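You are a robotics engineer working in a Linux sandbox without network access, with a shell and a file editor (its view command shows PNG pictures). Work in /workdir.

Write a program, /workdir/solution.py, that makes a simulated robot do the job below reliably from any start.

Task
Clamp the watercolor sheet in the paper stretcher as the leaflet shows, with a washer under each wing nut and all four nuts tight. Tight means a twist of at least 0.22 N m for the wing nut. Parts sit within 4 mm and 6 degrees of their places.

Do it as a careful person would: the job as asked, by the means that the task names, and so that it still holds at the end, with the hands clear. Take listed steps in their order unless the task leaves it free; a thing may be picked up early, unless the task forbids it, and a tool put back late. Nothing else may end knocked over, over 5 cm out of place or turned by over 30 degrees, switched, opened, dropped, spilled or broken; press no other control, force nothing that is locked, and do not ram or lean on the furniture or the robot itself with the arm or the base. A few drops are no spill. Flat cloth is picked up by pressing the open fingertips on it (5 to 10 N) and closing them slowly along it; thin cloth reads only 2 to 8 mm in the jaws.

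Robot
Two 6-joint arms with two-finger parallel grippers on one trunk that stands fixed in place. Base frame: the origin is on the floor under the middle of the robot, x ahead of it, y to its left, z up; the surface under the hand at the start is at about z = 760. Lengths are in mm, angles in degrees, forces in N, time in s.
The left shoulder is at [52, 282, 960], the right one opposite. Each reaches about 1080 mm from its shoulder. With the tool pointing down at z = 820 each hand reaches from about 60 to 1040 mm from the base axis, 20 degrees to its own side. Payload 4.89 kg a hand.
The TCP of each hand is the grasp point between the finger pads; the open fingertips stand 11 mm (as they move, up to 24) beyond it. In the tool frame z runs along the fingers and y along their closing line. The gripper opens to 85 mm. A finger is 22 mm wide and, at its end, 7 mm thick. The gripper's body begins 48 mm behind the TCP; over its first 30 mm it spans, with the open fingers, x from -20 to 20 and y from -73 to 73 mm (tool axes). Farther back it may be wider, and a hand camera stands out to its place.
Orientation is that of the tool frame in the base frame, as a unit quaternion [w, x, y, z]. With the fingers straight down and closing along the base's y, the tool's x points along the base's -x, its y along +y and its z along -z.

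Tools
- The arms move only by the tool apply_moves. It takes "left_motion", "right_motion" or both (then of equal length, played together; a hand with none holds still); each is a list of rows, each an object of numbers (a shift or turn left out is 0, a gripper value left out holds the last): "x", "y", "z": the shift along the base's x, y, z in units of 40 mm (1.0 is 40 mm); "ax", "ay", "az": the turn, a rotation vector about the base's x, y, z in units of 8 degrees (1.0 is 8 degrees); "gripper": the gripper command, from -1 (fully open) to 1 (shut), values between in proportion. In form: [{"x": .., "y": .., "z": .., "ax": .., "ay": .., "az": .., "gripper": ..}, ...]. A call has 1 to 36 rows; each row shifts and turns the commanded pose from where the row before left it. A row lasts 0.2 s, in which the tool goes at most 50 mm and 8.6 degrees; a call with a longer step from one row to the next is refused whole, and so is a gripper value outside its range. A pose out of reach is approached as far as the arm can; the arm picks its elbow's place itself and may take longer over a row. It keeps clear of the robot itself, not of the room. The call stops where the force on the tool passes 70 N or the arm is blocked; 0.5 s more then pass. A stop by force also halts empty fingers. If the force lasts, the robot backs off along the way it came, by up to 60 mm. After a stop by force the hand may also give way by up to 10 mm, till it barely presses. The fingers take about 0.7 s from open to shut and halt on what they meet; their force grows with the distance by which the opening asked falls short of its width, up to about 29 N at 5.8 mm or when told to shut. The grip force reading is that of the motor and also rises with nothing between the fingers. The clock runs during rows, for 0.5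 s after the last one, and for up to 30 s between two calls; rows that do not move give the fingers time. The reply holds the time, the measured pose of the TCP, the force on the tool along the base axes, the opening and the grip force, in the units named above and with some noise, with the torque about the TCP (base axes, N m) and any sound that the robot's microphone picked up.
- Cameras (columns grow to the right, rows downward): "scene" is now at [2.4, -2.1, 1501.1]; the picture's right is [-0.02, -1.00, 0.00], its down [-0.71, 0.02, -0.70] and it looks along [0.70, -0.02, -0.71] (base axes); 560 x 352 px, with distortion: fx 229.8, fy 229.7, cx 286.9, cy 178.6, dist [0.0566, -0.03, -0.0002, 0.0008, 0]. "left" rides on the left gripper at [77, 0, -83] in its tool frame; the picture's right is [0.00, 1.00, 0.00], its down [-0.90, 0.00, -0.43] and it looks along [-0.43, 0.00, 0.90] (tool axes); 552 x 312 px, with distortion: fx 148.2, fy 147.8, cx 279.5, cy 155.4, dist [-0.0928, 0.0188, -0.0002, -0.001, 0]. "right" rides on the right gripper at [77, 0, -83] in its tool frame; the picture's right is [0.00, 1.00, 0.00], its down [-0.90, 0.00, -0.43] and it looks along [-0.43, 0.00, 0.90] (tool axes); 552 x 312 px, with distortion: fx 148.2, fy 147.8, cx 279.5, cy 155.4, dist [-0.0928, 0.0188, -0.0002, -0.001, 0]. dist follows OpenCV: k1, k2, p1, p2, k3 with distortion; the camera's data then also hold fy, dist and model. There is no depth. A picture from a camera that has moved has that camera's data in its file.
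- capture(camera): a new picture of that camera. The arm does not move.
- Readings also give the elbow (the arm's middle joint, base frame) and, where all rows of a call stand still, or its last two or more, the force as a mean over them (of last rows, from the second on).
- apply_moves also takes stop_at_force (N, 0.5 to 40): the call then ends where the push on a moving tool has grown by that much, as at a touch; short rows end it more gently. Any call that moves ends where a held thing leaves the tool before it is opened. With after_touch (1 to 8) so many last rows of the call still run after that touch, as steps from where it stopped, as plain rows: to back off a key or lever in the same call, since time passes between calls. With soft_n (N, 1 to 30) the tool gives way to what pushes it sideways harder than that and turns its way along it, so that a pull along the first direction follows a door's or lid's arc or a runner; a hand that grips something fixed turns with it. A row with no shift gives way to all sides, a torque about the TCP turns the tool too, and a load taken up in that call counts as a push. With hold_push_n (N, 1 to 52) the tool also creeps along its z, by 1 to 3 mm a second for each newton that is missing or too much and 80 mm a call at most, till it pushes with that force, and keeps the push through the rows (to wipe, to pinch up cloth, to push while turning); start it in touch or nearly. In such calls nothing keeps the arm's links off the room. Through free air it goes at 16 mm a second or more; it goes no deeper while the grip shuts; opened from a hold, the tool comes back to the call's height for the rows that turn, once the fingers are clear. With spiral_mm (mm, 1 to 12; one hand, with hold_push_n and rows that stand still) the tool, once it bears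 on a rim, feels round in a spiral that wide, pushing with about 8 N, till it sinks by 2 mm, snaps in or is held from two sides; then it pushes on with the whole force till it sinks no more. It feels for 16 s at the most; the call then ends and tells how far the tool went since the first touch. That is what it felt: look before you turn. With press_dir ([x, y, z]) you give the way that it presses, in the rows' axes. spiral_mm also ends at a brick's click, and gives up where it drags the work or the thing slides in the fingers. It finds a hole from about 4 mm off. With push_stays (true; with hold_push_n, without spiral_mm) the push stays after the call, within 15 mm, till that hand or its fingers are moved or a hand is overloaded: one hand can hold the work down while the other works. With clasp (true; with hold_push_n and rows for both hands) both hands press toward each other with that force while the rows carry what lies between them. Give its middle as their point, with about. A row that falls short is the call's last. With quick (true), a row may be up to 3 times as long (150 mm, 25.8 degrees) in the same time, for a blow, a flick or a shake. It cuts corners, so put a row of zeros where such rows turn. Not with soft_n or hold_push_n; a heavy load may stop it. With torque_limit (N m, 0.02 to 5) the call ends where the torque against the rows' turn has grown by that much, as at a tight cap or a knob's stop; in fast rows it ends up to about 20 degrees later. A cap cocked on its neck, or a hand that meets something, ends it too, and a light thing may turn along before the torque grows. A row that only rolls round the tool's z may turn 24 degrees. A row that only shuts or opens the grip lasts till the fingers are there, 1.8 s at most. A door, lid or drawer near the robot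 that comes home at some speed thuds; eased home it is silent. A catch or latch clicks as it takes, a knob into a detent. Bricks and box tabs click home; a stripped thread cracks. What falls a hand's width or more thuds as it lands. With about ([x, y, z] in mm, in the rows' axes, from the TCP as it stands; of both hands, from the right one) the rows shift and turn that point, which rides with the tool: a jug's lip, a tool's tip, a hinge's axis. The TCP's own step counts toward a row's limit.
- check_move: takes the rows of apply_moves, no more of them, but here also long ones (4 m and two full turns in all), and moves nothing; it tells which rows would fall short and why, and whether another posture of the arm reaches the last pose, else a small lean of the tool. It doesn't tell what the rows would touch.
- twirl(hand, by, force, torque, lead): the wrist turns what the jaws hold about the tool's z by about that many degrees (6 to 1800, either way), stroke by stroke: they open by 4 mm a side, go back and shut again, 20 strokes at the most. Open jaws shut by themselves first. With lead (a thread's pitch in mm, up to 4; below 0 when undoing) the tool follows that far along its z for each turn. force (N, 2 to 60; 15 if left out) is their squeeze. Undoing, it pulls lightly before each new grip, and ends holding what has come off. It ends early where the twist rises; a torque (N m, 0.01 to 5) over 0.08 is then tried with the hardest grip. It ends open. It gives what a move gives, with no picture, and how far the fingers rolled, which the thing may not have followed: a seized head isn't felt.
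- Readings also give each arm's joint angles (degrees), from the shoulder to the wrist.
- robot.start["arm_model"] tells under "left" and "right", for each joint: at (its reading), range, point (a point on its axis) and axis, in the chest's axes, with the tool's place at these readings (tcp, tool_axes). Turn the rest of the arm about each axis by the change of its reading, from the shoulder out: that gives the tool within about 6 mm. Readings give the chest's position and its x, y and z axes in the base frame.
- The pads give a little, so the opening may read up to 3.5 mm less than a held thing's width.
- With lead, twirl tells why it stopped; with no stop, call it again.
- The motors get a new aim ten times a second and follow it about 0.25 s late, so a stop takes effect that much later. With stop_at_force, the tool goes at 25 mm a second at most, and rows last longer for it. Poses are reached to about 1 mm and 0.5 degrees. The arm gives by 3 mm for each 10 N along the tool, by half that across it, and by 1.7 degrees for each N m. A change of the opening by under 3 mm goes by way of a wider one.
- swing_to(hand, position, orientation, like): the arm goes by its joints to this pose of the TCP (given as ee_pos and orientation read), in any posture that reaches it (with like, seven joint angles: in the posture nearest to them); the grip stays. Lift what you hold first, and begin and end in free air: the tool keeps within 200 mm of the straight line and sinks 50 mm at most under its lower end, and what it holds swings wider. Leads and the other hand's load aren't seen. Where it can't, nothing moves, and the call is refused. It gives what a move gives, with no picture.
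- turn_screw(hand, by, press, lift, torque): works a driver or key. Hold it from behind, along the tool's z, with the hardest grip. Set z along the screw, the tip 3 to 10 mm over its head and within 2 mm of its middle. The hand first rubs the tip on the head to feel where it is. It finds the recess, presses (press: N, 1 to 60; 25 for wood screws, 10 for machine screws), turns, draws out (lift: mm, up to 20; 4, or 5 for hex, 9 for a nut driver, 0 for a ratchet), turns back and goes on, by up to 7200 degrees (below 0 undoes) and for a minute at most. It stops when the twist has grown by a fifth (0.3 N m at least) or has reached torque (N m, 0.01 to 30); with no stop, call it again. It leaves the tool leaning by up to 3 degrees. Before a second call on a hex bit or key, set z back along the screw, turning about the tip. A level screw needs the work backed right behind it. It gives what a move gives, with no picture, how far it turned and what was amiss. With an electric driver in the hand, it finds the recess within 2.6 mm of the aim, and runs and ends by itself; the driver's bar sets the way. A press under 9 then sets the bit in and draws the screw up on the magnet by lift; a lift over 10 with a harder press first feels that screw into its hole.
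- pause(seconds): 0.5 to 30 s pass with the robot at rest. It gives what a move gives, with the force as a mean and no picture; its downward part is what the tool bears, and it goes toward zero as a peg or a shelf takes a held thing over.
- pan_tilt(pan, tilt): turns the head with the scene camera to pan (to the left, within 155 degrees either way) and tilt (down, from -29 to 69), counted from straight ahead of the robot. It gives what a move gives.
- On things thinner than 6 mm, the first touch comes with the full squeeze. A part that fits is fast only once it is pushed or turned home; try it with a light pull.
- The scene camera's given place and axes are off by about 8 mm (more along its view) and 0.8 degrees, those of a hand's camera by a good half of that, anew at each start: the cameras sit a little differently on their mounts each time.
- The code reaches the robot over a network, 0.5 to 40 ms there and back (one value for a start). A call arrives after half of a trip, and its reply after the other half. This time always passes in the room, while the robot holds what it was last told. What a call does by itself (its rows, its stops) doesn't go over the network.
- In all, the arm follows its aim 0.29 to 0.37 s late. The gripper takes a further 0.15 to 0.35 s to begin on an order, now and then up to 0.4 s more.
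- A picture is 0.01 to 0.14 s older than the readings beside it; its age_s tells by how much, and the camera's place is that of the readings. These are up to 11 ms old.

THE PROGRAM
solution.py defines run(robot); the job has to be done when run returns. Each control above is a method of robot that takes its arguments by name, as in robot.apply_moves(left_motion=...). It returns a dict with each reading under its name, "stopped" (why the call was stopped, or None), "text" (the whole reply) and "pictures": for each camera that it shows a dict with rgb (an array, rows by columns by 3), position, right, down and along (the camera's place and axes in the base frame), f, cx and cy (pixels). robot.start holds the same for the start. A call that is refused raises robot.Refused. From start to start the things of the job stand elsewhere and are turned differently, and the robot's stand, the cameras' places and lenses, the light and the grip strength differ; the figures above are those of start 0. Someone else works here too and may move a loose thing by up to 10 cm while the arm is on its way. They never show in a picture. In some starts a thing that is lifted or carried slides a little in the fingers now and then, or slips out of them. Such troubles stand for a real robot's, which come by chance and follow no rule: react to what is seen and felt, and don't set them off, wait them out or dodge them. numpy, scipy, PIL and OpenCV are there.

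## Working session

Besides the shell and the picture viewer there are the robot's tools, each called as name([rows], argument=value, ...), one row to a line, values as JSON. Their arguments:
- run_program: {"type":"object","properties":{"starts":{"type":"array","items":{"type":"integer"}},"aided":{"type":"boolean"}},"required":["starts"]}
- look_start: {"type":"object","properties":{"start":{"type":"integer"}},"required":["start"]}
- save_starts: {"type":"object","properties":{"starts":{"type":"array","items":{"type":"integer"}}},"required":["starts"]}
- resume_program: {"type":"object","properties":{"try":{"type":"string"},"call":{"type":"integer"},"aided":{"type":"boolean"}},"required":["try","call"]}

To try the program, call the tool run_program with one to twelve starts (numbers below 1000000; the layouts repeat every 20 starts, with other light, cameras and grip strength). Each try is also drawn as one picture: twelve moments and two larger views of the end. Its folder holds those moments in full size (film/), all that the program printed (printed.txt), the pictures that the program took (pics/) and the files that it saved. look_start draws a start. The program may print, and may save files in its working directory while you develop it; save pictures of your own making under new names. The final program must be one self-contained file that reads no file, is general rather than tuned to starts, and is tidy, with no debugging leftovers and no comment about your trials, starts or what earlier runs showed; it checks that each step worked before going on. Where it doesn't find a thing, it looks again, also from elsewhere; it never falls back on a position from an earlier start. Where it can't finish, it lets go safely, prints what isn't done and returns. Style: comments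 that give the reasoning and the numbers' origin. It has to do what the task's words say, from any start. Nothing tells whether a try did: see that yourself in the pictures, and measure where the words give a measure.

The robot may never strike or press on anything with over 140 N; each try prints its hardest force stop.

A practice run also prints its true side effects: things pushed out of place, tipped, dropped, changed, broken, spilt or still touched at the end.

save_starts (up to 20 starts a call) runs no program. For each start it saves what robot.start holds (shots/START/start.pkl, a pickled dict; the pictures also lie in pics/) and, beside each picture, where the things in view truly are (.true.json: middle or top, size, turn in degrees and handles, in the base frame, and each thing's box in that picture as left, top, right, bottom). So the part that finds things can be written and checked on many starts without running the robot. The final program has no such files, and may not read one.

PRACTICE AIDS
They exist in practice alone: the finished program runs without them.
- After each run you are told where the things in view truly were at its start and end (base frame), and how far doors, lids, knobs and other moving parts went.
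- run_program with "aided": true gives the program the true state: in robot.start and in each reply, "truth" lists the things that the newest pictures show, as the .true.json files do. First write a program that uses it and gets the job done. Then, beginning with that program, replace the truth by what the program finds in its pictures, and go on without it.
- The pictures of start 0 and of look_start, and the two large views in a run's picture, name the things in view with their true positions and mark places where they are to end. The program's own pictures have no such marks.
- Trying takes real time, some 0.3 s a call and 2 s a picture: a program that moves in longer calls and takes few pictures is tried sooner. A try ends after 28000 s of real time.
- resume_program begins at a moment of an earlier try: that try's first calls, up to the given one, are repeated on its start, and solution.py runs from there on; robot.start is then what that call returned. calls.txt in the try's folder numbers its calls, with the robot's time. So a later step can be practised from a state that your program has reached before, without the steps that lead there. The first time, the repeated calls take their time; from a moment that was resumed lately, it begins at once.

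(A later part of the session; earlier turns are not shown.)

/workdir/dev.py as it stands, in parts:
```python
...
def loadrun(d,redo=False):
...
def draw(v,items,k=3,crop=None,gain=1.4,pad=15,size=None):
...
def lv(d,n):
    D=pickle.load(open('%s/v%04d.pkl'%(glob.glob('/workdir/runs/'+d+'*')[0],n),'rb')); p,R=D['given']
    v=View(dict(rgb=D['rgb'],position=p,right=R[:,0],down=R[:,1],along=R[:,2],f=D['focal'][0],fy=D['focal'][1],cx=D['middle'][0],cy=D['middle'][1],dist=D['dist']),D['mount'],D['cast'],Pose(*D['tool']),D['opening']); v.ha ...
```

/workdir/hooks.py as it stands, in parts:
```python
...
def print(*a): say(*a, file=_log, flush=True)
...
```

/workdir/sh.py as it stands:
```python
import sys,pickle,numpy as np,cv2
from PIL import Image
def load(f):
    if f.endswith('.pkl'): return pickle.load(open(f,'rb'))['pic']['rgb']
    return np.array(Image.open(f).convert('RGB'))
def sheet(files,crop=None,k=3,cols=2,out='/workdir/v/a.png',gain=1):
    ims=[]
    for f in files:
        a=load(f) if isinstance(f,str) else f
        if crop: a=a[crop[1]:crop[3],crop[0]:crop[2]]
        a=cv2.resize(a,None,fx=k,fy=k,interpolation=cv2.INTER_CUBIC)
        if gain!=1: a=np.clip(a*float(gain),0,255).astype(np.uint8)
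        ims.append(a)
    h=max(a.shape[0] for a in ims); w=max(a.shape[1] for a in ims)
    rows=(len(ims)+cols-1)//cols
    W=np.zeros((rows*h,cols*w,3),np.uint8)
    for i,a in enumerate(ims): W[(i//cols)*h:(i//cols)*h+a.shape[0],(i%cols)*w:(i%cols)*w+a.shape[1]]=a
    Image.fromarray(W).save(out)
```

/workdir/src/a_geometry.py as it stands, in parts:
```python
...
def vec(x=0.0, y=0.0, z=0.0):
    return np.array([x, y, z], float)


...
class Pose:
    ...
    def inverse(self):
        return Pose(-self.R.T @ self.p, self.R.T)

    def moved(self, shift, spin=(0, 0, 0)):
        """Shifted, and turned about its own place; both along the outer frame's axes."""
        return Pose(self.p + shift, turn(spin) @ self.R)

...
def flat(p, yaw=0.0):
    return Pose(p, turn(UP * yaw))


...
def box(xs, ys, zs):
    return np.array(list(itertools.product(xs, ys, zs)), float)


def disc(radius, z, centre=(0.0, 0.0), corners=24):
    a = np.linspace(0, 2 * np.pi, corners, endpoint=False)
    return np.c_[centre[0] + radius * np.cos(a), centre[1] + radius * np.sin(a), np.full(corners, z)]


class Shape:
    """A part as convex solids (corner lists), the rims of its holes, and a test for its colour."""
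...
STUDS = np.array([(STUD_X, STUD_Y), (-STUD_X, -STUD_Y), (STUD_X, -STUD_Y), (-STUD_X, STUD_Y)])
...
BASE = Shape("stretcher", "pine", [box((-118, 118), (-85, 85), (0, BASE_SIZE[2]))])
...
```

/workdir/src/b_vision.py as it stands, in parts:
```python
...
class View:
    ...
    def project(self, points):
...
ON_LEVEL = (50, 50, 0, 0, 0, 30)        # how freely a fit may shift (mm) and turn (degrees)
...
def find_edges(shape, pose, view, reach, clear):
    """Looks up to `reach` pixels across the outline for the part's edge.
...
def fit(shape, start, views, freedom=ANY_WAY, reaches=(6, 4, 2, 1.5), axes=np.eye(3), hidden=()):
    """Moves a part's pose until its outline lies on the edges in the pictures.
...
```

run_program(starts=[40,47,55,42])

```text
start 40: the program ran to its end; ended at 1 s after 2 calls; force stops 0; side effects: none; picture: runs/010_start40/film.png
truly, at the start (base frame, mm): paper stretcher middle [709.0, 85.0, 784.0], turned -100.0 degrees; watercolor sheet middle [770.0, 394.0, 785.0], turned -92.0 degrees; short lap bar middle [638.0, -145.0, 783.0], turned -90.0 degrees; long lap bar middle [758.0, -185.0, 783.0], turned -90.0 degrees; short lap bar middle [695.0, -145.0, 783.0], turned -90.0 degrees; long lap bar middle [815.0, -185.0, 783.0], turned -90.0 degrees; nylon washer middle [652.0, 487.0, 777.0], turned -92.0 degrees; nylon washer middle [650.0, 427.0, 777.0], turned -92.0 degrees; nylon washer middle [648.0, 367.0, 777.0], turned -92.0 degrees; nylon washer middle [646.0, 307.0, 777.0], turned -92.0 degrees; wing nut middle [782.0, -396.0, 770.0], turned -62.0 degrees; wing nut middle [587.0, -340.0, 770.0], turned 68.0 degrees; wing nut middle [679.0, -411.0, 770.0], turned 56.0 degrees; wing nut middle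 [779.0, -335.0, 778.0], turned -70.0 degrees; paper rest board middle [734.0, 395.0, 772.0], turned -92.0 degrees; stretcher bar board middle [728.0, -200.0, 768.0], turned -90.0 degrees
truly, at the end (base frame, mm): paper stretcher middle [709.0, 85.0, 784.0], turned -100.0 degrees; watercolor sheet middle [770.0, 394.0, 785.0], turned -92.0 degrees; short lap bar middle [638.0, -145.0, 783.0], turned -90.0 degrees; long lap bar middle [758.0, -185.0, 783.0], turned -90.0 degrees; short lap bar middle [695.0, -145.0, 783.0], turned -90.0 degrees; long lap bar middle [815.0, -185.0, 783.0], turned -90.0 degrees; nylon washer middle [652.0, 487.0, 777.0], turned -92.0 degrees; nylon washer middle [650.0, 427.0, 777.0], turned -92.0 degrees; nylon washer middle [648.0, 367.0, 777.0], turned -92.0 degrees; nylon washer middle [646.0, 307.0, 777.0], turned -92.0 degrees; wing nut middle [782.0, -396.0, 770.0], turned -62.0 degrees; wing nut middle [587.0, -340.0, 770.0], turned 68.0 degrees; wing nut middle [679.0, -411.0, 770.0], turned 56.0 degrees; wing nut middle [779.0, -335.0, 778.0], turned -70.0 degrees; stretcher bar board middle [728.0, -200.0, 768.0], turned -90.0 degrees; paper rest board middle [734.0, 395.0, 772.0], turned -92.0 degrees
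l last):
  File "solution.py", line 987, in run
    try: _run(robot)
         ~~~~^^^^^^^
  File "solution.py", line 953, in run
    job.survey()
    ~~~~~~~~~~^^
  File "solution.py", line 749, in survey
    raise Unfinished("the sheet was not found")
<run_path>.Unfinished: the sheet was not found

start 47: the program ran to its end; ended at 440 s after 272 calls; force stops 0; side effects: none; picture: runs/010_start47/film.png
truly, at the start (base frame, mm): paper stretcher middle [605.0, -100.0, 784.0], turned -90.0 degrees; watercolor sheet middle [623.0, 195.0, 785.0], turned -91.0 degrees; short lap bar middle [487.0, -274.0, 778.0], turned -88.0 degrees; long lap bar middle [608.0, -385.0, 783.0], turned -90.0 degrees; short lap bar middle [545.0, -345.0, 783.0], turned -90.0 degrees; long lap bar middle [665.0, -385.0, 783.0], turned -90.0 degrees; nylon washer middle [503.0, 287.0, 777.0], turned -91.0 degrees; nylon washer middle [502.0, 227.0, 777.0], turned -91.0 degrees; nylon washer middle [501.0, 167.0, 777.0], turned -91.0 degrees; nylon washer middle [500.0, 107.0, 777.0], turned -91.0 degrees; wing nut middle [533.0, -447.0, 778.0], turned 14.0 degrees; wing nut middle [488.0, -649.0, 770.0], turned 26.0 degrees; wing nut middle [598.0, -535.0, 778.0], turned 171.0 degrees; wing nut middle [461.0, -575.0, 770.0], turned -23.0 degrees; paper rest board middle [586.0, 195.0, 772.0], turned -91.0 degrees; stretcher bar board middle [578.0, -400.0, 768.0], turned -90.0 degrees
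truly, at the end (base frame, mm): paper stretcher middle [597.0, -104.0, 784.0], turned -90.0 degrees; watercolor sheet middle [597.0, -104.0, 781.0], turned -90.0 degrees; short lap bar middle [598.0, -196.0, 788.0], turned 0.0 degrees; long lap bar middle [659.0, -104.0, 788.0], turned 90.0 degrees; short lap bar middle [598.0, -12.0, 788.0], turned -180.0 degrees; long lap bar middle [537.0, -103.0, 789.0], turned 90.0 degrees; nylon washer middle [537.0, -196.0, 799.0], turned -85.0 degrees; nylon washer middle [658.0, -12.0, 798.0], turned -92.0 degrees; nylon washer middle [658.0, -195.0, 798.0], turned -90.0 degrees; nylon washer middle [537.0, -12.0, 797.0], turned -87.0 degrees; wing nut middle [533.0, -447.0, 778.0], turned 14.0 degrees; wing nut middle [488.0, -649.0, 770.0], turned 26.0 degrees; wing nut middle [536.0, -12.0, 810.0], turned -154.0 degrees; wing nut middle [461.0, -575.0, 770.0], turned -23.0 degrees; paper rest board middle [585.0, 197.0, 772.0], turned -91.0 degrees; stretcher bar board middle [578.0, -400.0, 768.0], turned -90.0 degrees
truly, parts that move: watercolour set lid turns from 0 (shut) to 184 (open) degrees: -0 at the start, -0 to -0 on the way, -0 at the end

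start 55: the program ran to its end; ended at 452 s after 274 calls; force stops 0; side effects: none; picture: runs/010_start55/film.png
truly, at the start (base frame, mm): paper stretcher middle [560.0, 41.0, 784.0], turned 176.0 degrees; watercolor sheet middle [614.0, 300.0, 785.0], turned -90.0 degrees; short lap bar middle [488.0, -245.0, 783.0], turned -90.0 degrees; long lap bar middle [608.0, -285.0, 783.0], turned -90.0 degrees; short lap bar middle [545.0, -245.0, 783.0], turned -90.0 degrees; long lap bar middle [676.0, -267.0, 783.0], turned 79.0 degrees; nylon washer middle [493.0, 390.0, 777.0], turned -90.0 degrees; nylon washer middle [493.0, 330.0, 777.0], turned -90.0 degrees; nylon washer middle [493.0, 270.0, 777.0], turned -90.0 degrees; nylon washer middle [493.0, 210.0, 777.0], turned -90.0 degrees; wing nut middle [623.0, -422.0, 778.0], turned 162.0 degrees; wing nut middle [450.0, -252.0, 770.0], turned 101.0 degrees; wing nut middle [483.0, -484.0, 770.0], turned 15.0 degrees; wing nut middle [475.0, -531.0, 770.0], turned 3.0 degrees; stretcher bar board middle [578.0, -300.0, 768.0], turned -90.0 degrees; paper rest board middle [578.0, 300.0, 772.0], turned -90.0 degrees
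truly, at the end (base frame, mm): paper stretcher middle [551.0, 39.0, 784.0], turned 174.0 degrees; watercolor sheet middle [552.0, 40.0, 781.0], turned 174.0 degrees; short lap bar middle [460.0, 49.0, 788.0], turned 83.0 degrees; long lap bar middle [558.0, 100.0, 788.0], turned 174.0 degrees; short lap bar middle [643.0, 30.0, 788.0], turned -96.0 degrees; long lap bar middle [545.0, -21.0, 789.0], turned -6.0 degrees; nylon washer middle [623.0, -79.0, 762.0], turned -6.0 degrees; nylon washer middle [467.0, 110.0, 798.0], turned -94.0 degrees; nylon washer middle [706.0, 121.0, 764.0], turned -65.0 degrees; nylon washer middle [454.0, -12.0, 797.0], turned -88.0 degrees; wing nut middle [453.0, -12.0, 810.0], turned -155.0 degrees; wing nut middle [450.0, -252.0, 770.0], turned 101.0 degrees; wing nut middle [483.0, -484.0, 770.0], turned 15.0 degrees; wing nut middle [475.0, -531.0, 770.0], turned 3.0 degrees; paper rest board middle [578.0, 300.0, 772.0], turned -90.0 degrees; stretcher bar board middle [578.0, -300.0, 768.0], turned -90.0 degrees
truly, parts that move: watercolour set lid turns from 0 (shut) to 184 (open) degrees: -0 at the start, -0 to -0 on the way, -0 at the end

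start 42: the program ran to its end; ended at 450 s after 270 calls; force stops 0; side effects: palette was pushed out of place; picture: runs/010_start42/film.png
truly, at the start (base frame, mm): paper stretcher middle [698.0, 114.0, 784.0], turned -91.0 degrees; watercolor sheet middle [714.0, 400.0, 785.0], turned -90.0 degrees; short lap bar middle [565.0, -192.0, 780.0], turned 75.0 degrees; long lap bar middle [708.0, -185.0, 783.0], turned -90.0 degrees; short lap bar middle [645.0, -145.0, 783.0], turned -90.0 degrees; long lap bar middle [780.0, -305.0, 778.0], turned -88.0 degrees; nylon washer middle [593.0, 490.0, 777.0], turned -90.0 degrees; nylon washer middle [593.0, 430.0, 777.0], turned -90.0 degrees; nylon washer middle [593.0, 370.0, 777.0], turned -90.0 degrees; nylon washer middle [593.0, 310.0, 777.0], turned -90.0 degrees; wing nut middle [660.0, -279.0, 778.0], turned -173.0 degrees; wing nut middle [556.0, -385.0, 770.0], turned 23.0 degrees; wing nut middle [594.0, -31.0, 770.0], turned -180.0 degrees; wing nut middle [570.0, -351.0, 770.0], turned 177.0 degrees; paper rest board middle [678.0, 400.0, 772.0], turned -90.0 degrees; stretcher bar board middle [678.0, -200.0, 768.0], turned -90.0 degrees
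truly, at the end (base frame, mm): paper stretcher middle [698.0, 118.0, 784.0], turned -93.0 degrees; watercolor sheet middle [699.0, 118.0, 781.0], turned -93.0 degrees; short lap bar middle [693.0, 26.0, 788.0], turned -3.0 degrees; long lap bar middle [637.0, 121.0, 789.0], turned -93.0 degrees; short lap bar middle [703.0, 210.0, 788.0], turned -3.0 degrees; long lap bar middle [758.0, 114.0, 788.0], turned 87.0 degrees; nylon washer middle [633.0, 30.0, 799.0], turned -91.0 degrees; nylon washer middle [764.0, 206.0, 798.0], turned -91.0 degrees; nylon washer middle [754.0, 23.0, 798.0], turned -90.0 degrees; nylon washer middle [643.0, 213.0, 797.0], turned -89.0 degrees; wing nut middle [660.0, -279.0, 778.0], turned -173.0 degrees; wing nut middle [642.0, 214.0, 810.0], turned 24.0 degrees; wing nut middle [594.0, -31.0, 770.0], turned -180.0 degrees; wing nut middle [570.0, -351.0, 770.0], turned 177.0 degrees; paper rest board middle [678.0, 401.0, 772.0], turned -90.0 degrees; stretcher bar board middle [678.0, -200.0, 768.0], turned -90.0 degrees
truly, parts that move: watercolour set lid turns from 0 (shut) to 184 (open) degrees: -0 at the start, -0 to -0 on the way, -0 at the end
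```

```bash
cd /workdir; for s in 47 55; do echo == $s; grep -v '^#' runs/010_start$s/log.txt | cut -c1-260 | grep -v STROKE; done; grep STROKE runs/010_start47/log.txt | cut -c1-150
```

```text
== 47
left [-5.55  3.37 -3.27  0.25 -0.25 -0.08] 760.0885849773548 0.1421016270009261
right [ 2.56 -1.23  4.74  0.41 -0.14 -0.47] 759.9855285515094 0.1520261474927338
bars [('short bar', array([ 546.27, -344.6 ,  782.32]), 0.6754356894624576, 0.8699102368784404), ('long bar', array([ 666.78, -384.76,  782.33]), 0.7783306096284639, 0.692935250366125), ('short bar', array([ 487.54, -277.15,  774.72]), 0.6243399809777507, 0.68
sheet 0.7158178073607766 0.7259242663028065 [ 5.03 -1.85 90.91] [ 0.96 18.37  0.85]
sheet 0.7476555741622535 0.8752820437917826 [ 3.59  2.39 76.27] [-1.01 14.54 -1.  ]
sheet 0.6680439047659509 0.4914883645725453 [ 3.6  -0.72 48.25] [ 0.11 15.26 -0.43]
sheet 0.6607143552602667 0.5845904808088718 [ 3.57 -0.31 48.21] [-0.17 15.14 -0.24]
sheet 0.7419180772418794 0.6791110448960125 [-0.3  -0.06 35.83] [-0.28  8.25 -0.34]
sheet 0.8146510600471336 0.8001308221052743 [-1.44 -0.02 27.67] [ 0.09  4.01 -0.4 ]
sheet 0.7196591028585311 0.5658785694358873 [ 0.01 -0.3  20.47] [ 0.38  0.68 -0.13]
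bar 0.8037401247029469 0.8101797695255787 [ 3.74  0.45 -0.36]
take short bar [ 546.23 -344.99  782.53] 0.8101797695255787 [-0.49  0.03 -0.03] 0.7785572767575552 lean 0.0
put short bar held 0.7302181963779552 [-1.73  0.57  0.3 ] [0.   0.34 0.13] base 0.5922686102941038 [ 0.52 -0.45  0.  ] -0.07902483646866187
depth 5.9508624353408095 None off [-0.32  0.67]
seated 1.249137564659236
bar 0.7875561161030135 0.42001401371196556 [-4.04 -8.26  0.74]
take short bar [ 488.06 -274.81  779.18] 0.7875561161030135 [ 0.05  0.01 -0.6 ] 0.8171016861594723 lean 9.194070054925373
put short bar held 0.7253369563108418 [-1.13  0.12  1.79] [ 0.   -1.03 -0.  ] base 0.7789595953327518 [ 0.43 -2.08  0.  ] 0.24098326161463035
depth 2.4133333523504916 stopped in row 6 (right hand): the force on the tool changed by as much as was asked; the commanded pose now lies on the row's line, as far along as the tool got off [0.16 1.41]
SPIRAL time_s: 126.5
left_ee_pos: [591.5, 282.0, 908.3]
left_orientation: [-0.002, -0.002, 1.0, -0.002]
left_force: [-0.1, 0.3, 0.8]
left_mean force: [-0.03, 0.04, 0.06]
left_ft_torque: [0.0, 0.03, 0.01]
left_grip_width: 84.7
left_gripper_force: 0.1
left_joint angles: [0.3, 14.8, 0.0, 109.4, 124.0, 89.8, 0 26.81333335235047 [-0.14  2.71]
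seated 1.2866666476495539
bar 0.7275352390309618 0.674502184107001 [ 4.32  0.27 -0.36]
take long bar [ 665.85 -384.46  783.26] 0.7275352390309618 [-0.35 -0.37 -0.32] 0.6843943806853037 lean 4.331304060172159
put long bar held 0.8437247691900281 [0.14 1.8  2.2 ] [-0.    0.75 -0.04] base 0.8304727136141686 [0.33 2.23 0.  ] -0.08014034136488135
depth 6.530069522187546 None off [ 0.36 -0.16]
seated 4.6699304778125
bar 0.7590496411591918 0.7260826358986334 [ 4.88 -0.02  0.41]
take long bar [ 608.91 -384.97  782.52] 0.7260826358986334 [-0.35  0.25 -0.07] 0.7151998196652274 lean 0.0
put long bar held 0.8443197895812091 [-0.92  1.97  1.57] [-0.    1.38  0.34] base 0.9590067583931521 [-2.36 -0.    0.  ] -0.033095663403699405
depth 3.4291831890378717 stopped in row 6 (right hand): the force on the tool changed by as much as was asked; the commanded pose now lies on the row's line, as far along as the tool got off [1.   0.56]
SPIRAL time_s: 188.3
left_ee_pos: [591.5, 282.0, 908.3]
left_orientation: [-0.002, -0.002, 1.0, -0.002]
left_force: [0.4, -0.3, 0.2]
left_mean force: [-0.01, 0.06, 0.1]
left_ft_torque: [0.0, 0.02, 0.01]
left_grip_width: 84.7
left_gripper_force: 0.0
left_joint angles: [0.3, 14.8, 0.0, 109.4, 124.0, 89.8, 0. 10.329183189037849 [ 1.2  -0.24]
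seated 10.870816810962197
take washer [499.91 107.38 775.  ] 0.9999399522251046 [ 0.39 -0.02 -0.1 ] 0.6533605726013496 lean 0.0
put washer held 0.4307427257299423 [ 0.07  0.41 -0.  ] [0. 0. 0.] base 0.6381246933418887 [0.15 0.86 0.  ] -0.07622137821307717
depth 6.099068128328554 None off [-0.04  0.19]
seated 4.1009318716714915
take washer [500.8  168.25 775.  ] 1.0 [ 0.59 -0.01 -0.09] 0.7147220894007651 lean 0.0
put washer held 0.5294117647058824 [0.37 0.2  0.  ] [0. 0. 0.] base 0.355581318555407 [-0.    0.05  0.  ] -0.29227934232108055
depth 2.700210377191297 None off [-0.3  -0.12]
seated 11.499789622808748
take washer [501.81 228.72 775.  ] 1.0 [ 0.14  0.07 -0.09] 0.6432038339352909 lean 0.0
put washer held 0.5882352941176471 [-0.48  0.35  0.  ] [0. 0. 0.] base 0.8650642685736398 [0.   0.11 0.  ] 0.1882672805263752
depth -3.0965719279265613 stopped in row 4 (left hand): the force on the tool changed by as much as was asked; the commanded pose now lies on the row's line, as far along as the tool got off [-0.17 -0.29]
SPIRAL time_s: 282.9
left_ee_pos: [659.7, -14.6, 818.9]
left_orientation: [-0.001, -0.003, 1.0, -0.012]
left_force: [-0.1, -1.8, 8.3]
left_mean force: [0.01, 0.56, 7.35]
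left_ft_torque: [-0.05, -0.06, -0.04]
left_grip_width: 20.1
left_gripper_force: 27.7
left_joint angles: [25.1, 43.6, 0.0, 78.5, 122.6, 88 11.203428072073507 [-5.77 -6.29]
seated 2.9965719279265386
take washer [502.84 288.78 775.  ] 0.9805862494199146 [ 0.48 -0.26 -0.08] 0.6969700625594707 lean 0.0
put washer held 0.5779093345627189 [0.36 0.14 0.  ] [0. 0. 0.] base 0.627741245853769 [-4.14 -7.24  0.  ] 0.5666641238791925
depth 5.499639336098994 None off [-0.37  0.59]
seated 2.900360663901097
nut [ 599.77 -534.44  768.26] 0.6586803949173669 1.7034018550538645
take wing nut [ 599.47 -534.53  768.  ] 0.6991413696855614 [ 0.05 -0.67  0.02] 0.5205525442786515 lean 0.0
put wing nut held 0.5734708067611143 [0.72 0.07 0.  ] [-0.   -3.59  0.  ] base 0.6557707933830577 [0.05 0.   0.  ] 0.004961843939497612
depth 1.2824469953491189 stopped in row 6 (right hand): the force on the tool changed by as much as was asked; the commanded pose now lies on the row's line, as far along as the tool got off [-0.02  0.16]
SPIRAL time_s: 343.6
left_ee_pos: [591.6, 280.6, 905.5]
left_orientation: [0.002, -0.001, 1.0, 0.0]
left_force: [-1.1, 0.0, -0.7]
left_mean force: [-0.05, -0.07, -0.08]
left_ft_torque: [0.01, 0.01, 0.06]
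left_grip_width: 85.1
left_gripper_force: 0.0
left_joint angles: [0.6, 14.9, 0.0, 109.8, 125.1, 90.0, 0 1.3824469953491416 [-3.82  1.76]
== 55
left [ 1.61  0.18 -8.26 -0.    0.14 -0.19] 760.0672644266392 0.24113914184133023
right [ 3.12 -0.28  5.5   0.15 -0.04  0.08] 759.8728873844543 0.2882591588727337
bars [('short bar', array([ 488.46, -244.38,  782.29]), 0.7709806671254809, 0.8770555759965654), ('short bar', array([ 546.58, -243.83,  780.87]), 0.6582470215637586, 0.7079279166897483), ('long bar', array([ 679.04, -265.67,  780.41]), 0.7828999404394893, 0.6
sheet 0.6465486325362948 0.5929649055469781 [ 6.19  1.79 78.38] [-0.34 15.66  0.02]
sheet 0.7035454078385164 0.6336270318780508 [ 2.23 -0.21 70.49] [ 0.36 15.55 -0.07]
sheet 0.5864949474612111 0.3746567403424576 [ 2.35  0.09 40.13] [-0.26 14.77 -0.21]
sheet 0.562734663609718 0.3543109951339987 [ 2.41 -0.24 40.38] [-0.08 14.49 -0.28]
sheet 0.5919274228777781 0.3993552782584563 [ 2.4  -0.07 37.16] [-0.07 12.48 -0.12]
sheet 0.6186235784185782 0.3382989921561047 [-1.49 -0.79 28.43] [ 0.08  6.1  -0.09]
sheet 0.8402557986742816 0.551299989658404 [-0.64 -0.91 20.2 ] [ 0.24 -0.44  0.04]
bar 0.9007356601822435 0.8920547207275121 [-3.23  0.26 -0.05]
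take short bar [ 490.13 -244.74  782.02] 0.8920547207275121 [-0.73 -0.79 -0.16] 0.828997513472083 lean 0.0
put short bar held 0.7140236838336451 [-2.2  -0.57  0.24] [ 0.   -0.04 -0.05] base 0.3924807243428715 [ 0.64 -0.08  0.  ] -0.6517165870174324
depth 5.923733072149844 None off [-0.53 -0.05]
seated 1.07626692785027
bar 0.7576239744690428 0.7568343386681605 [3.27 0.66 0.24]
take short bar [ 546.01 -244.14  782.45] 0.7568343386681605 [-0.46  0.12 -0.21] 0.7811462949641346 lean 0.0
put short bar held 0.6906420072513784 [-1.01 -0.9  -0.01] [ 0.   -0.93 -0.08] base 0.44999281583288825 [-1.11  0.21  0.  ] 0.3288250066526359
depth 5.1658367205083096 stopped in row 6 (right hand): the force on the tool changed by as much as was asked; the commanded pose now lies on the row's line, as far along as the tool got off [-0.37  0.67]
seated 1.534163279491736
bar 0.6425541728598723 0.6344341020904033 [ 2.86  0.42 -0.69]
take long bar [ 676.77 -265.46  782.65] 0.6344341020904033 [-0.21 -0.37 -0.04] 0.6780702061648558 lean 0.0
put long bar held 0.8121886082146274 [ 0.22  1.16 -0.16] [ 0.   -0.04  0.2 ] base 0.7235431416283051 [0.58 0.15 0.  ] 0.1196868515498295
depth 5.496739975826927 None off [ 0.28 -1.09]
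seated 5.903260024173051
bar 0.6899263703168286 0.6469814110007137 [4.86 0.47 0.62]
take long bar [ 608.37 -283.08  782.96] 0.6899263703168286 [-0.26 -0.8  -0.23] 0.7194998049843083 lean 4.882120195514652
put long bar held 0.8340154218116967 [ 0.19  1.2  -1.49] [-0.   -1.41  0.16] base 0.7090987614035601 [-0.03 -0.2   0.  ] -0.022536819209420855
depth 5.695418057896063 None off [ 0.26 -0.02]
seated 6.90458194210396
take washer [492.92 209.92 775.  ] 1.0 [ 0.04  0.38 -0.11] 0.697628413476254 lean 0.0
put washer held 0.5 [-1.61  0.1   0.  ] [0. 0. 0.] base 0.6250047467178201 [-0.12 -0.9   0.  ] 0.15284417849670717
depth 4.400000000000091 None off [-0.55 -0.2 ]
seated 9.799999999999955
take washer [492.98 269.74 775.  ] 0.9860964719897268 [ 0.54 -0.02 -0.11] 0.6659959160763306 lean 0.0
put washer held 0.40151110366174975 [6.49 0.08 0.  ] [0. 0. 0.] base 0.7871568861993042 [-0.04 -0.45  0.  ] -0.5387199247040257
depth 2.890835358412687 stopped in row 6 (left hand): the force on the tool changed by as much as was asked; the commanded pose now lies on the row's line, as far along as the tool got off [0.19 0.19]
SPIRAL time_s: 243.4
left_ee_pos: [669.5, 93.0, 819.3]
left_orientation: [0.0, 0.006, 1.0, 0.002]
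left_force: [0.6, 0.6, 1.0]
left_mean force: [0.29, 0.51, 7.38]
left_ft_torque: [-0.02, 0.02, 0.0]
left_grip_width: 18.7
left_gripper_force: 45.1
left_joint angles: [17.1, 38.3, 0.0, 88.1, 126.3, 90.2, 16.4]
l 10.790835358412778 [ 4.39 -0.71]
seated 3.4091646415872674
take washer [493.   329.71 775.  ] 0.9986448874901392 [ 0.5  -0.17 -0.11] 0.7759227794743605 lean 0.0
put washer held 0.517251338720415 [-1.28 -0.12  0.  ] [0. 0. 0.] base 0.6146328113774789 [ 0.03 -0.29  0.  ] 0.36007106677931233
depth 4.8956113579716884 None off [-0.5   1.05]
seated 9.304388642028357
take washer [492.94 389.77 775.  ] 0.9980857960702952 [ 0.34  0.22 -0.1 ] 0.729535519336157 lean 0.0
put washer held 0.3286596390568366 [-1.03 -0.17  0.  ] [0. 0. 0.] base 0.4019116259747849 [-0.18 -1.66  0.  ] -2.285611243060515
depth 0.2999999999999545 stopped in row 5 (left hand): the force on the tool changed by as much as was asked; the commanded pose now lies on the row's line, as far along as the tool got off [-0.43 -0.69]
SPIRAL time_s: 311.2
left_ee_pos: [644.6, -33.9, 830.6]
left_orientation: [0.001, 0.024, 1.0, 0.003]
left_force: [1.7, 0.3, 6.6]
left_mean force: [-0.1, 0.13, 7.92]
left_ft_torque: [0.02, -0.04, -0.03]
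left_grip_width: 20.1
left_gripper_force: 45.0
left_joint angles: [27.5, 43.0, 0.0, 77.3, 120.3, 90.4, 24 0.2999999999999545 [-0.63 -1.49]
seated 13.900000000000091
nut [ 624.45 -420.91  767.47] 0.711686462689907 0.9167731997087878
take wing nut [ 624.31 -421.04  768.  ] 0.7865440331280616 [-0.08 -0.31 -0.05] 0.8121782656035791 lean 8.537736462515939e-07
put wing nut held 0.7822837897411024 [-0.68 -0.61 -0.  ] [ 0.   0.5 -0. ] base 0.4199523072672148 [2.49 0.65 0.  ] -1.096508647950003
depth 0.29190442130504834 stopped in row 5 (right hand): the force on the tool changed by as much as was asked; the commanded pose now lies on the row's line, as far along as the tool got off [0.16 0.19]
SPIRAL time_s: 354.7
left_ee_pos: [583.8, 377.0, 907.4]
left_orientation: [-0.001, 0.0, 1.0, 0.003]
left_force: [-0.1, 0.7, -1.0]
left_mean force: [0.04, 0.07, 0.03]
left_ft_torque: [-0.02, 0.0, 0.01]
left_grip_width: 85.3
left_gripper_force: 0.0
left_joint angles: [-9.9, 12.0, 0.0, 113.2, 125.2, 90.4, -9. 1.7919044213050483 [-8.74  0.69]
STROKE 0 7.217553004650881 [-0.15  0.09  0.05] None
STROKE 1 6.017553004650949 [-0.02 -0.04  0.06] None
STROKE 2 5.517553004650949 [-0.07  0.    0.04] None
STROKE 3 5.217553004650881 [-0.03 -0.02  0.02] None
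STROKE 4 4.717553004650881 [-0.05 -0.02  0.04] None
STROKE 5 4.317553004650904 [ 0.   -0.01  0.03] None
STROKE 6 3.817553004650904 [0.02 0.02 0.03] None
STROKE 7 3.4175530046509266 [ 0.   -0.01  0.02] None
STROKE 8 2.817553004650904 [0.04 0.01 0.02] None
STROKE 9 2.0175530046509493 [-0.07 -0.01  0.05] None
STROKE 10 1.6175530046508584 [-0.04  0.01  0.03] None
STROKE 11 1.4175530046509266 [ 0.   -0.01  0.05] None
STROKE 12 1.4175530046509266 [ 0.03 -0.02 -0.31] stopped in row 5 (right hand): the torque grew by the amount asked; the commanded pose is now the mea
```

```bash
cd /workdir; grep -B1 '^put' runs/010_start55/log.txt | grep look | tr '\n' ' '; cat > t10.py <<'E'
from dev import *
ims=[]
for n in [int(l.split()[0][1:]) for l in os.popen("grep -B1 '^put' runs/010_start55/log.txt | grep look")]:
    ims.append(np.clip(lv('010_start55',n).rgb[0:290,90:470]*1.4,0,255).astype('u1'))
sheet([ims[i] for i in (0,2,4,5,7,8)],k=1.6,cols=3)
E
python3 t10.py
```

```text
#63 look right #82 look right #105 look right #127 look right #150 look left #171 look left #194 look left #213 look left #243 look right 
```

View /workdir/v/a.png

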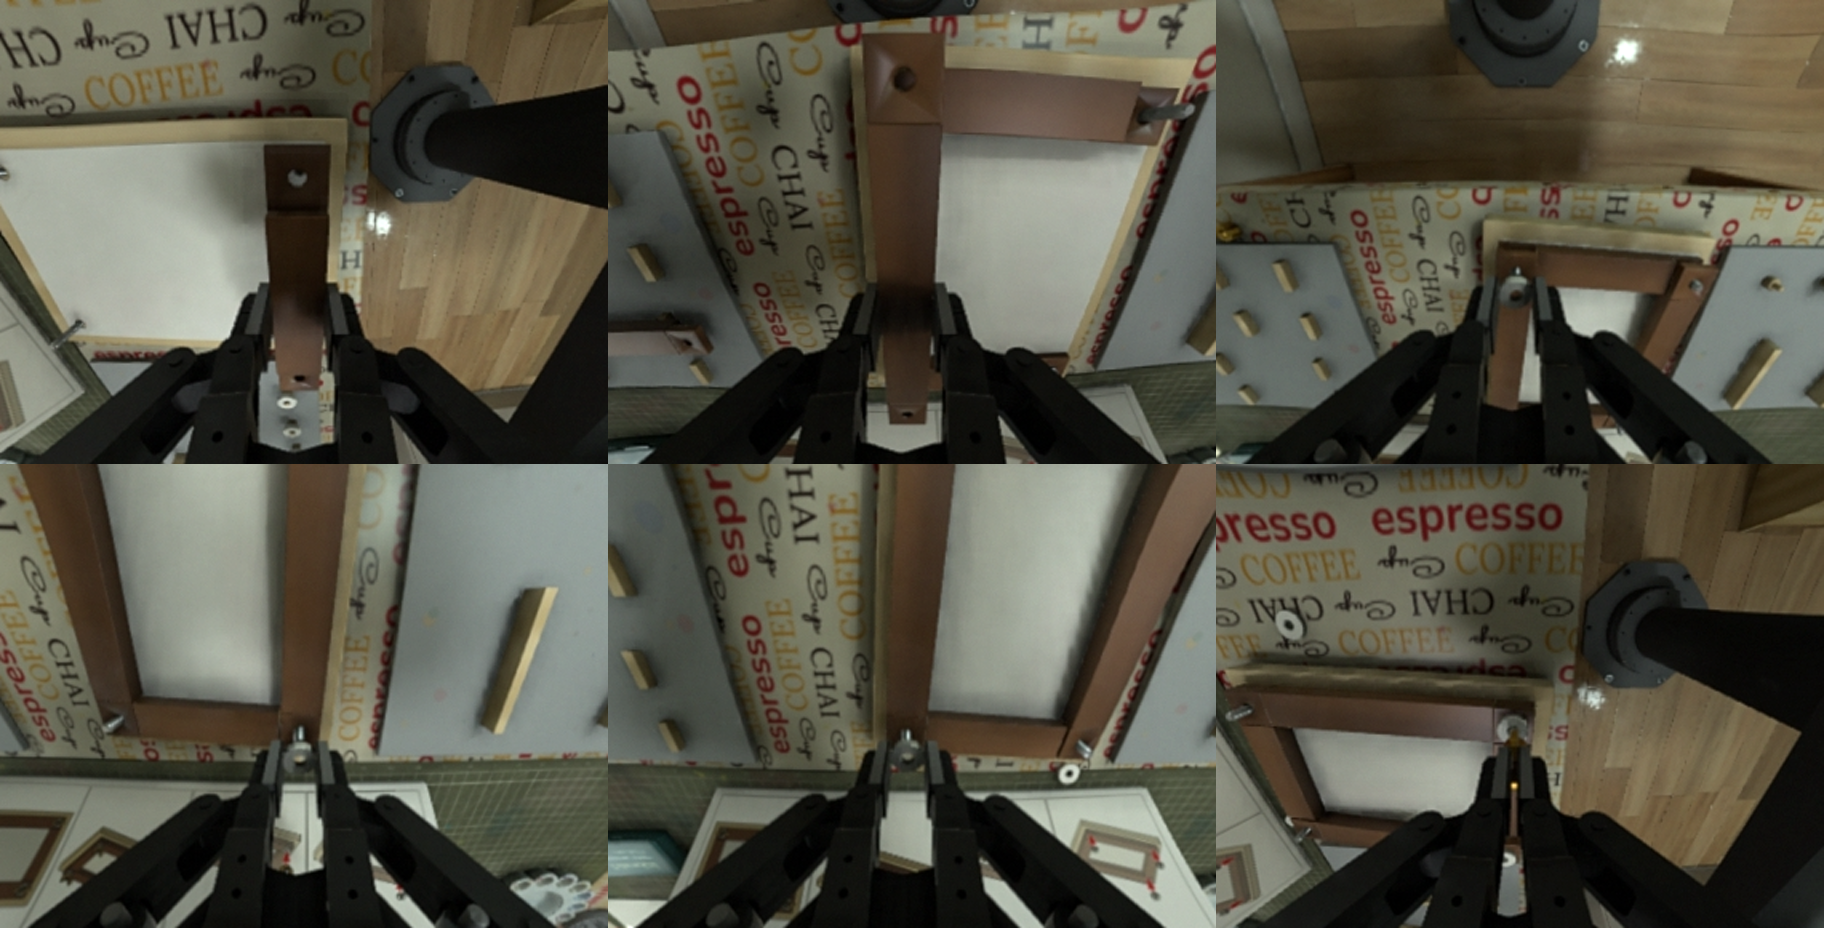

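```bash
cd /workdir; cat > t11.py <<'E'
from dev import *
sets=[]
for d in sorted(glob.glob('runs/007*')):
    V,get,D,x,yb=loadrun(d); t=get('paper stretcher')[0]; p0=flat(vec(*t['centre'][:2],760),t['yaw'])
    vs=[V['base'],V['R0']]; sets.append((vs,fit(BASE,p0,vs,ON_LEVEL)))
    vs=[V['sheet'],V['L1']]; 
for vs,p in sets:
    found=[]
    for v in vs:
        pts,n,at,pl,_=find_edges(BASE,p,v,3,v.clear); k=pl>.6; loc=p.inverse()(pts[k]); found.append((v,loc,n[k],at[k]))
    def res(x):
        q=p.moved((x[0],x[1],0),(0,0,x[2]))
        return np.concatenate([((v.project(q(l*np.array([x[3]/236,x[4]/170,x[5]/18])))-at)*n).sum(1) for v,l,n,at in found])
    r=least_squares(res,[0,0,0,236,170,18],loss='cauchy',f_scale=.3); print(r.x,np.median(abs(r.fun)),np.median(abs(res(np.array([0,0,0,236,170,18])))))
ims=[]
for vs,p in sets[:3]:
    v=vs[0]
    for s in STUDS:
        k=10; im=np.clip(cv2.resize(v.rgb,None,fx=k,fy=k,interpolation=cv2.INTER_CUBIC)*1.3,0,255).astype('u1')
        for z in (18,47):
            for a in v.project(p(disc(3,z,s,16))): cv2.circle(im,tuple(int(c) for c in (a+.5)*k),1,(0,255,0) if z>20 else (255,0,0),-1)
        c=((v.project(p((*s,32)))+.5)*k).astype(int); ims.append(im[max(c[1]-140,0):c[1]+140,c[0]-170:c[0]+170])
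sheet(ims,k=1,cols=4)
E
python3 t11.py
```

```text
[ -0.51  -0.29  -0.08 234.41 168.29  19.59] 0.26205791565387304 0.28823438286795433
[ -0.52  -0.29  -0.04 234.93 168.29  19.11] 0.23249549353353438 0.32421104609957474
[ -0.36  -0.36  -0.03 235.06 168.48  19.29] 0.20439716652598294 0.3442229777574234
[ -0.48  -0.56  -0.01 235.04 168.25  19.43] 0.22432589633385433 0.27404104173170724
[ -0.47  -0.42  -0.13 233.88 168.07  19.88] 0.2475472274282385 0.3923815228044856
[ -0.64  -0.68  -0.   234.7  167.82  20.12] 0.25827278427846745 0.398890025913548
```

View /workdir/v/a.png

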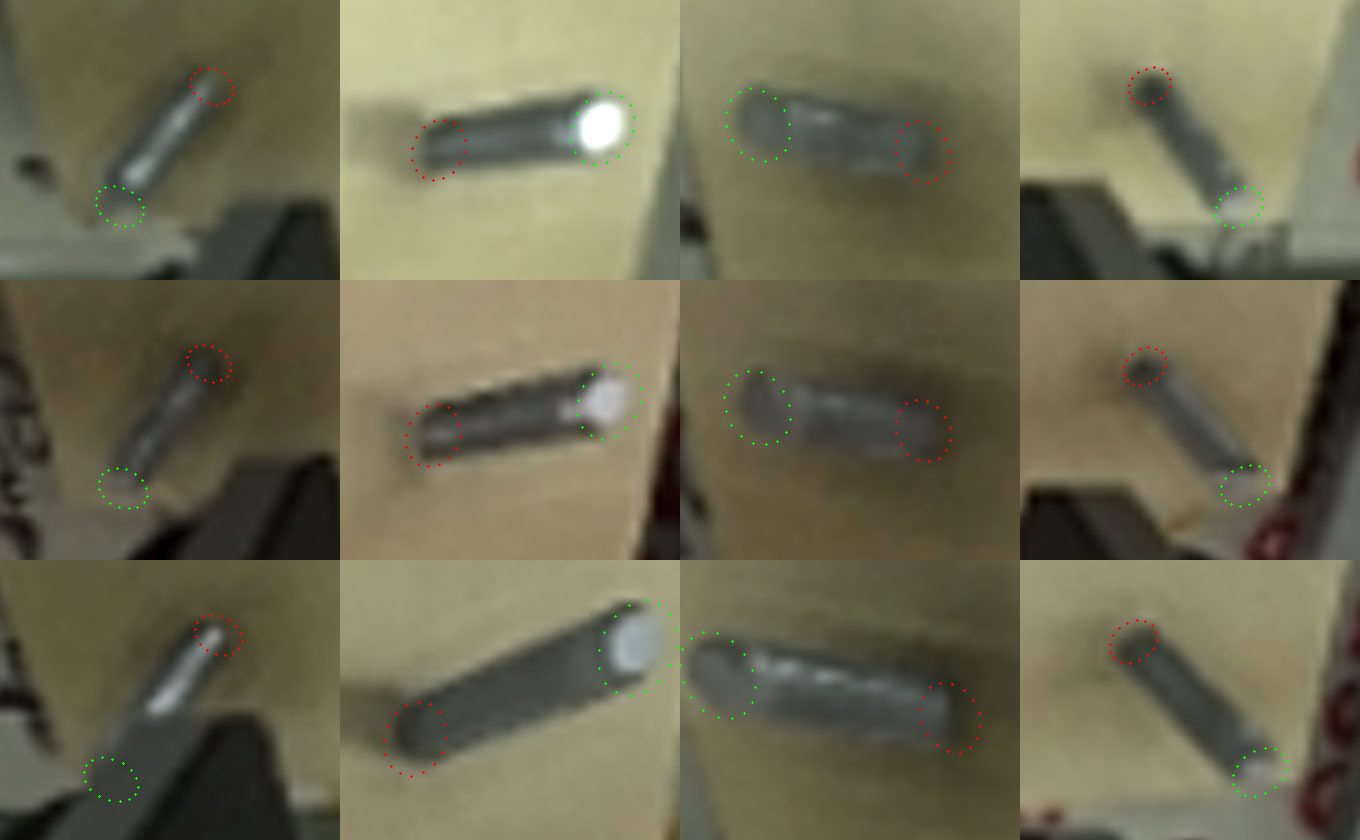

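```bash
cd /workdir; cat > t12.py <<'E'
from dev import *
sets=[]
for d in sorted(glob.glob('runs/007*'))+sorted(glob.glob('runs/008*')):
    V,get,D,x,yb=loadrun(d); t=get('paper stretcher')[0]; p0=flat(vec(*t['centre'][:2],760),t['yaw'])
    sets.append(([V[n] for n in ('base','base0','R0','rb2') if n in V],p0))
def mk(c,H,cb):
    return Shape('b','pine',[np.r_[box((-118,118),(-85,85),(cb,H-c)),box((c-118,118-c),(c-85,85-c),(H,)),box((cb-118,118-cb),(cb-85,85-cb),(0,))]])
for c,H,cb in [(0,18,0),(0,20,0),(1,20,0),(1.5,20,0),(2,20,0),(3,20,0),(1.5,20,1.5),(2,20,2),(3,20,3)]:
    S=mk(c,H,cb); q=[];dd=[]
    for vs,p0 in sets:
        p=fit(S,p0,vs,ON_LEVEL); q.append(p.quality); ps=[fit(S,p,[v],ON_LEVEL,(3,2,1.5)) for v in vs]; dd.append((ps[0].p-ps[1].p)[:2])
    print(c,H,cb,np.mean(q).round(3),np.mean(dd,0),np.std(dd,0))
S=mk(0,20,0); ims=[]
vs,p0=sets[0]; p=fit(S,p0,vs,ON_LEVEL); v=vs[0]
for c in [(118,85),(-118,85),(118,0),(0,85),(0,-85),(-118,0)]:
    k=8; im=draw(v,[(S,p)],k=k,gain=1.3); c=((v.project(p((*c,20)))+.5)*k).astype(int); ims.append(im[max(c[1]-120,0):c[1]+120,c[0]-120:c[0]+120])
sheet(ims,k=1,cols=6)
E
python3 t12.py
```

```text
0 18 0 0.734 [ 0.07 -1.05] [0.41 0.22]
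0 20 0 0.551 [ 0.46 -0.36] [0.44 1.19]
1 20 0 0.708 [ 0.27 -0.46] [0.41 0.49]
1.5 20 0 0.749 [ 0.17 -0.69] [0.41 0.27]
2 20 0 0.749 [ 0.07 -0.8 ] [0.41 0.25]
3 20 0 0.702 [-0.21 -0.52] [0.44 0.57]
1.5 20 1.5 0.772 [ 0.18 -0.49] [0.4 0.2]
2 20 2 0.771 [ 0.08 -0.41] [0.4  0.18]
3 20 3 0.693 [-0.21  0.28] [0.43 0.58]
```

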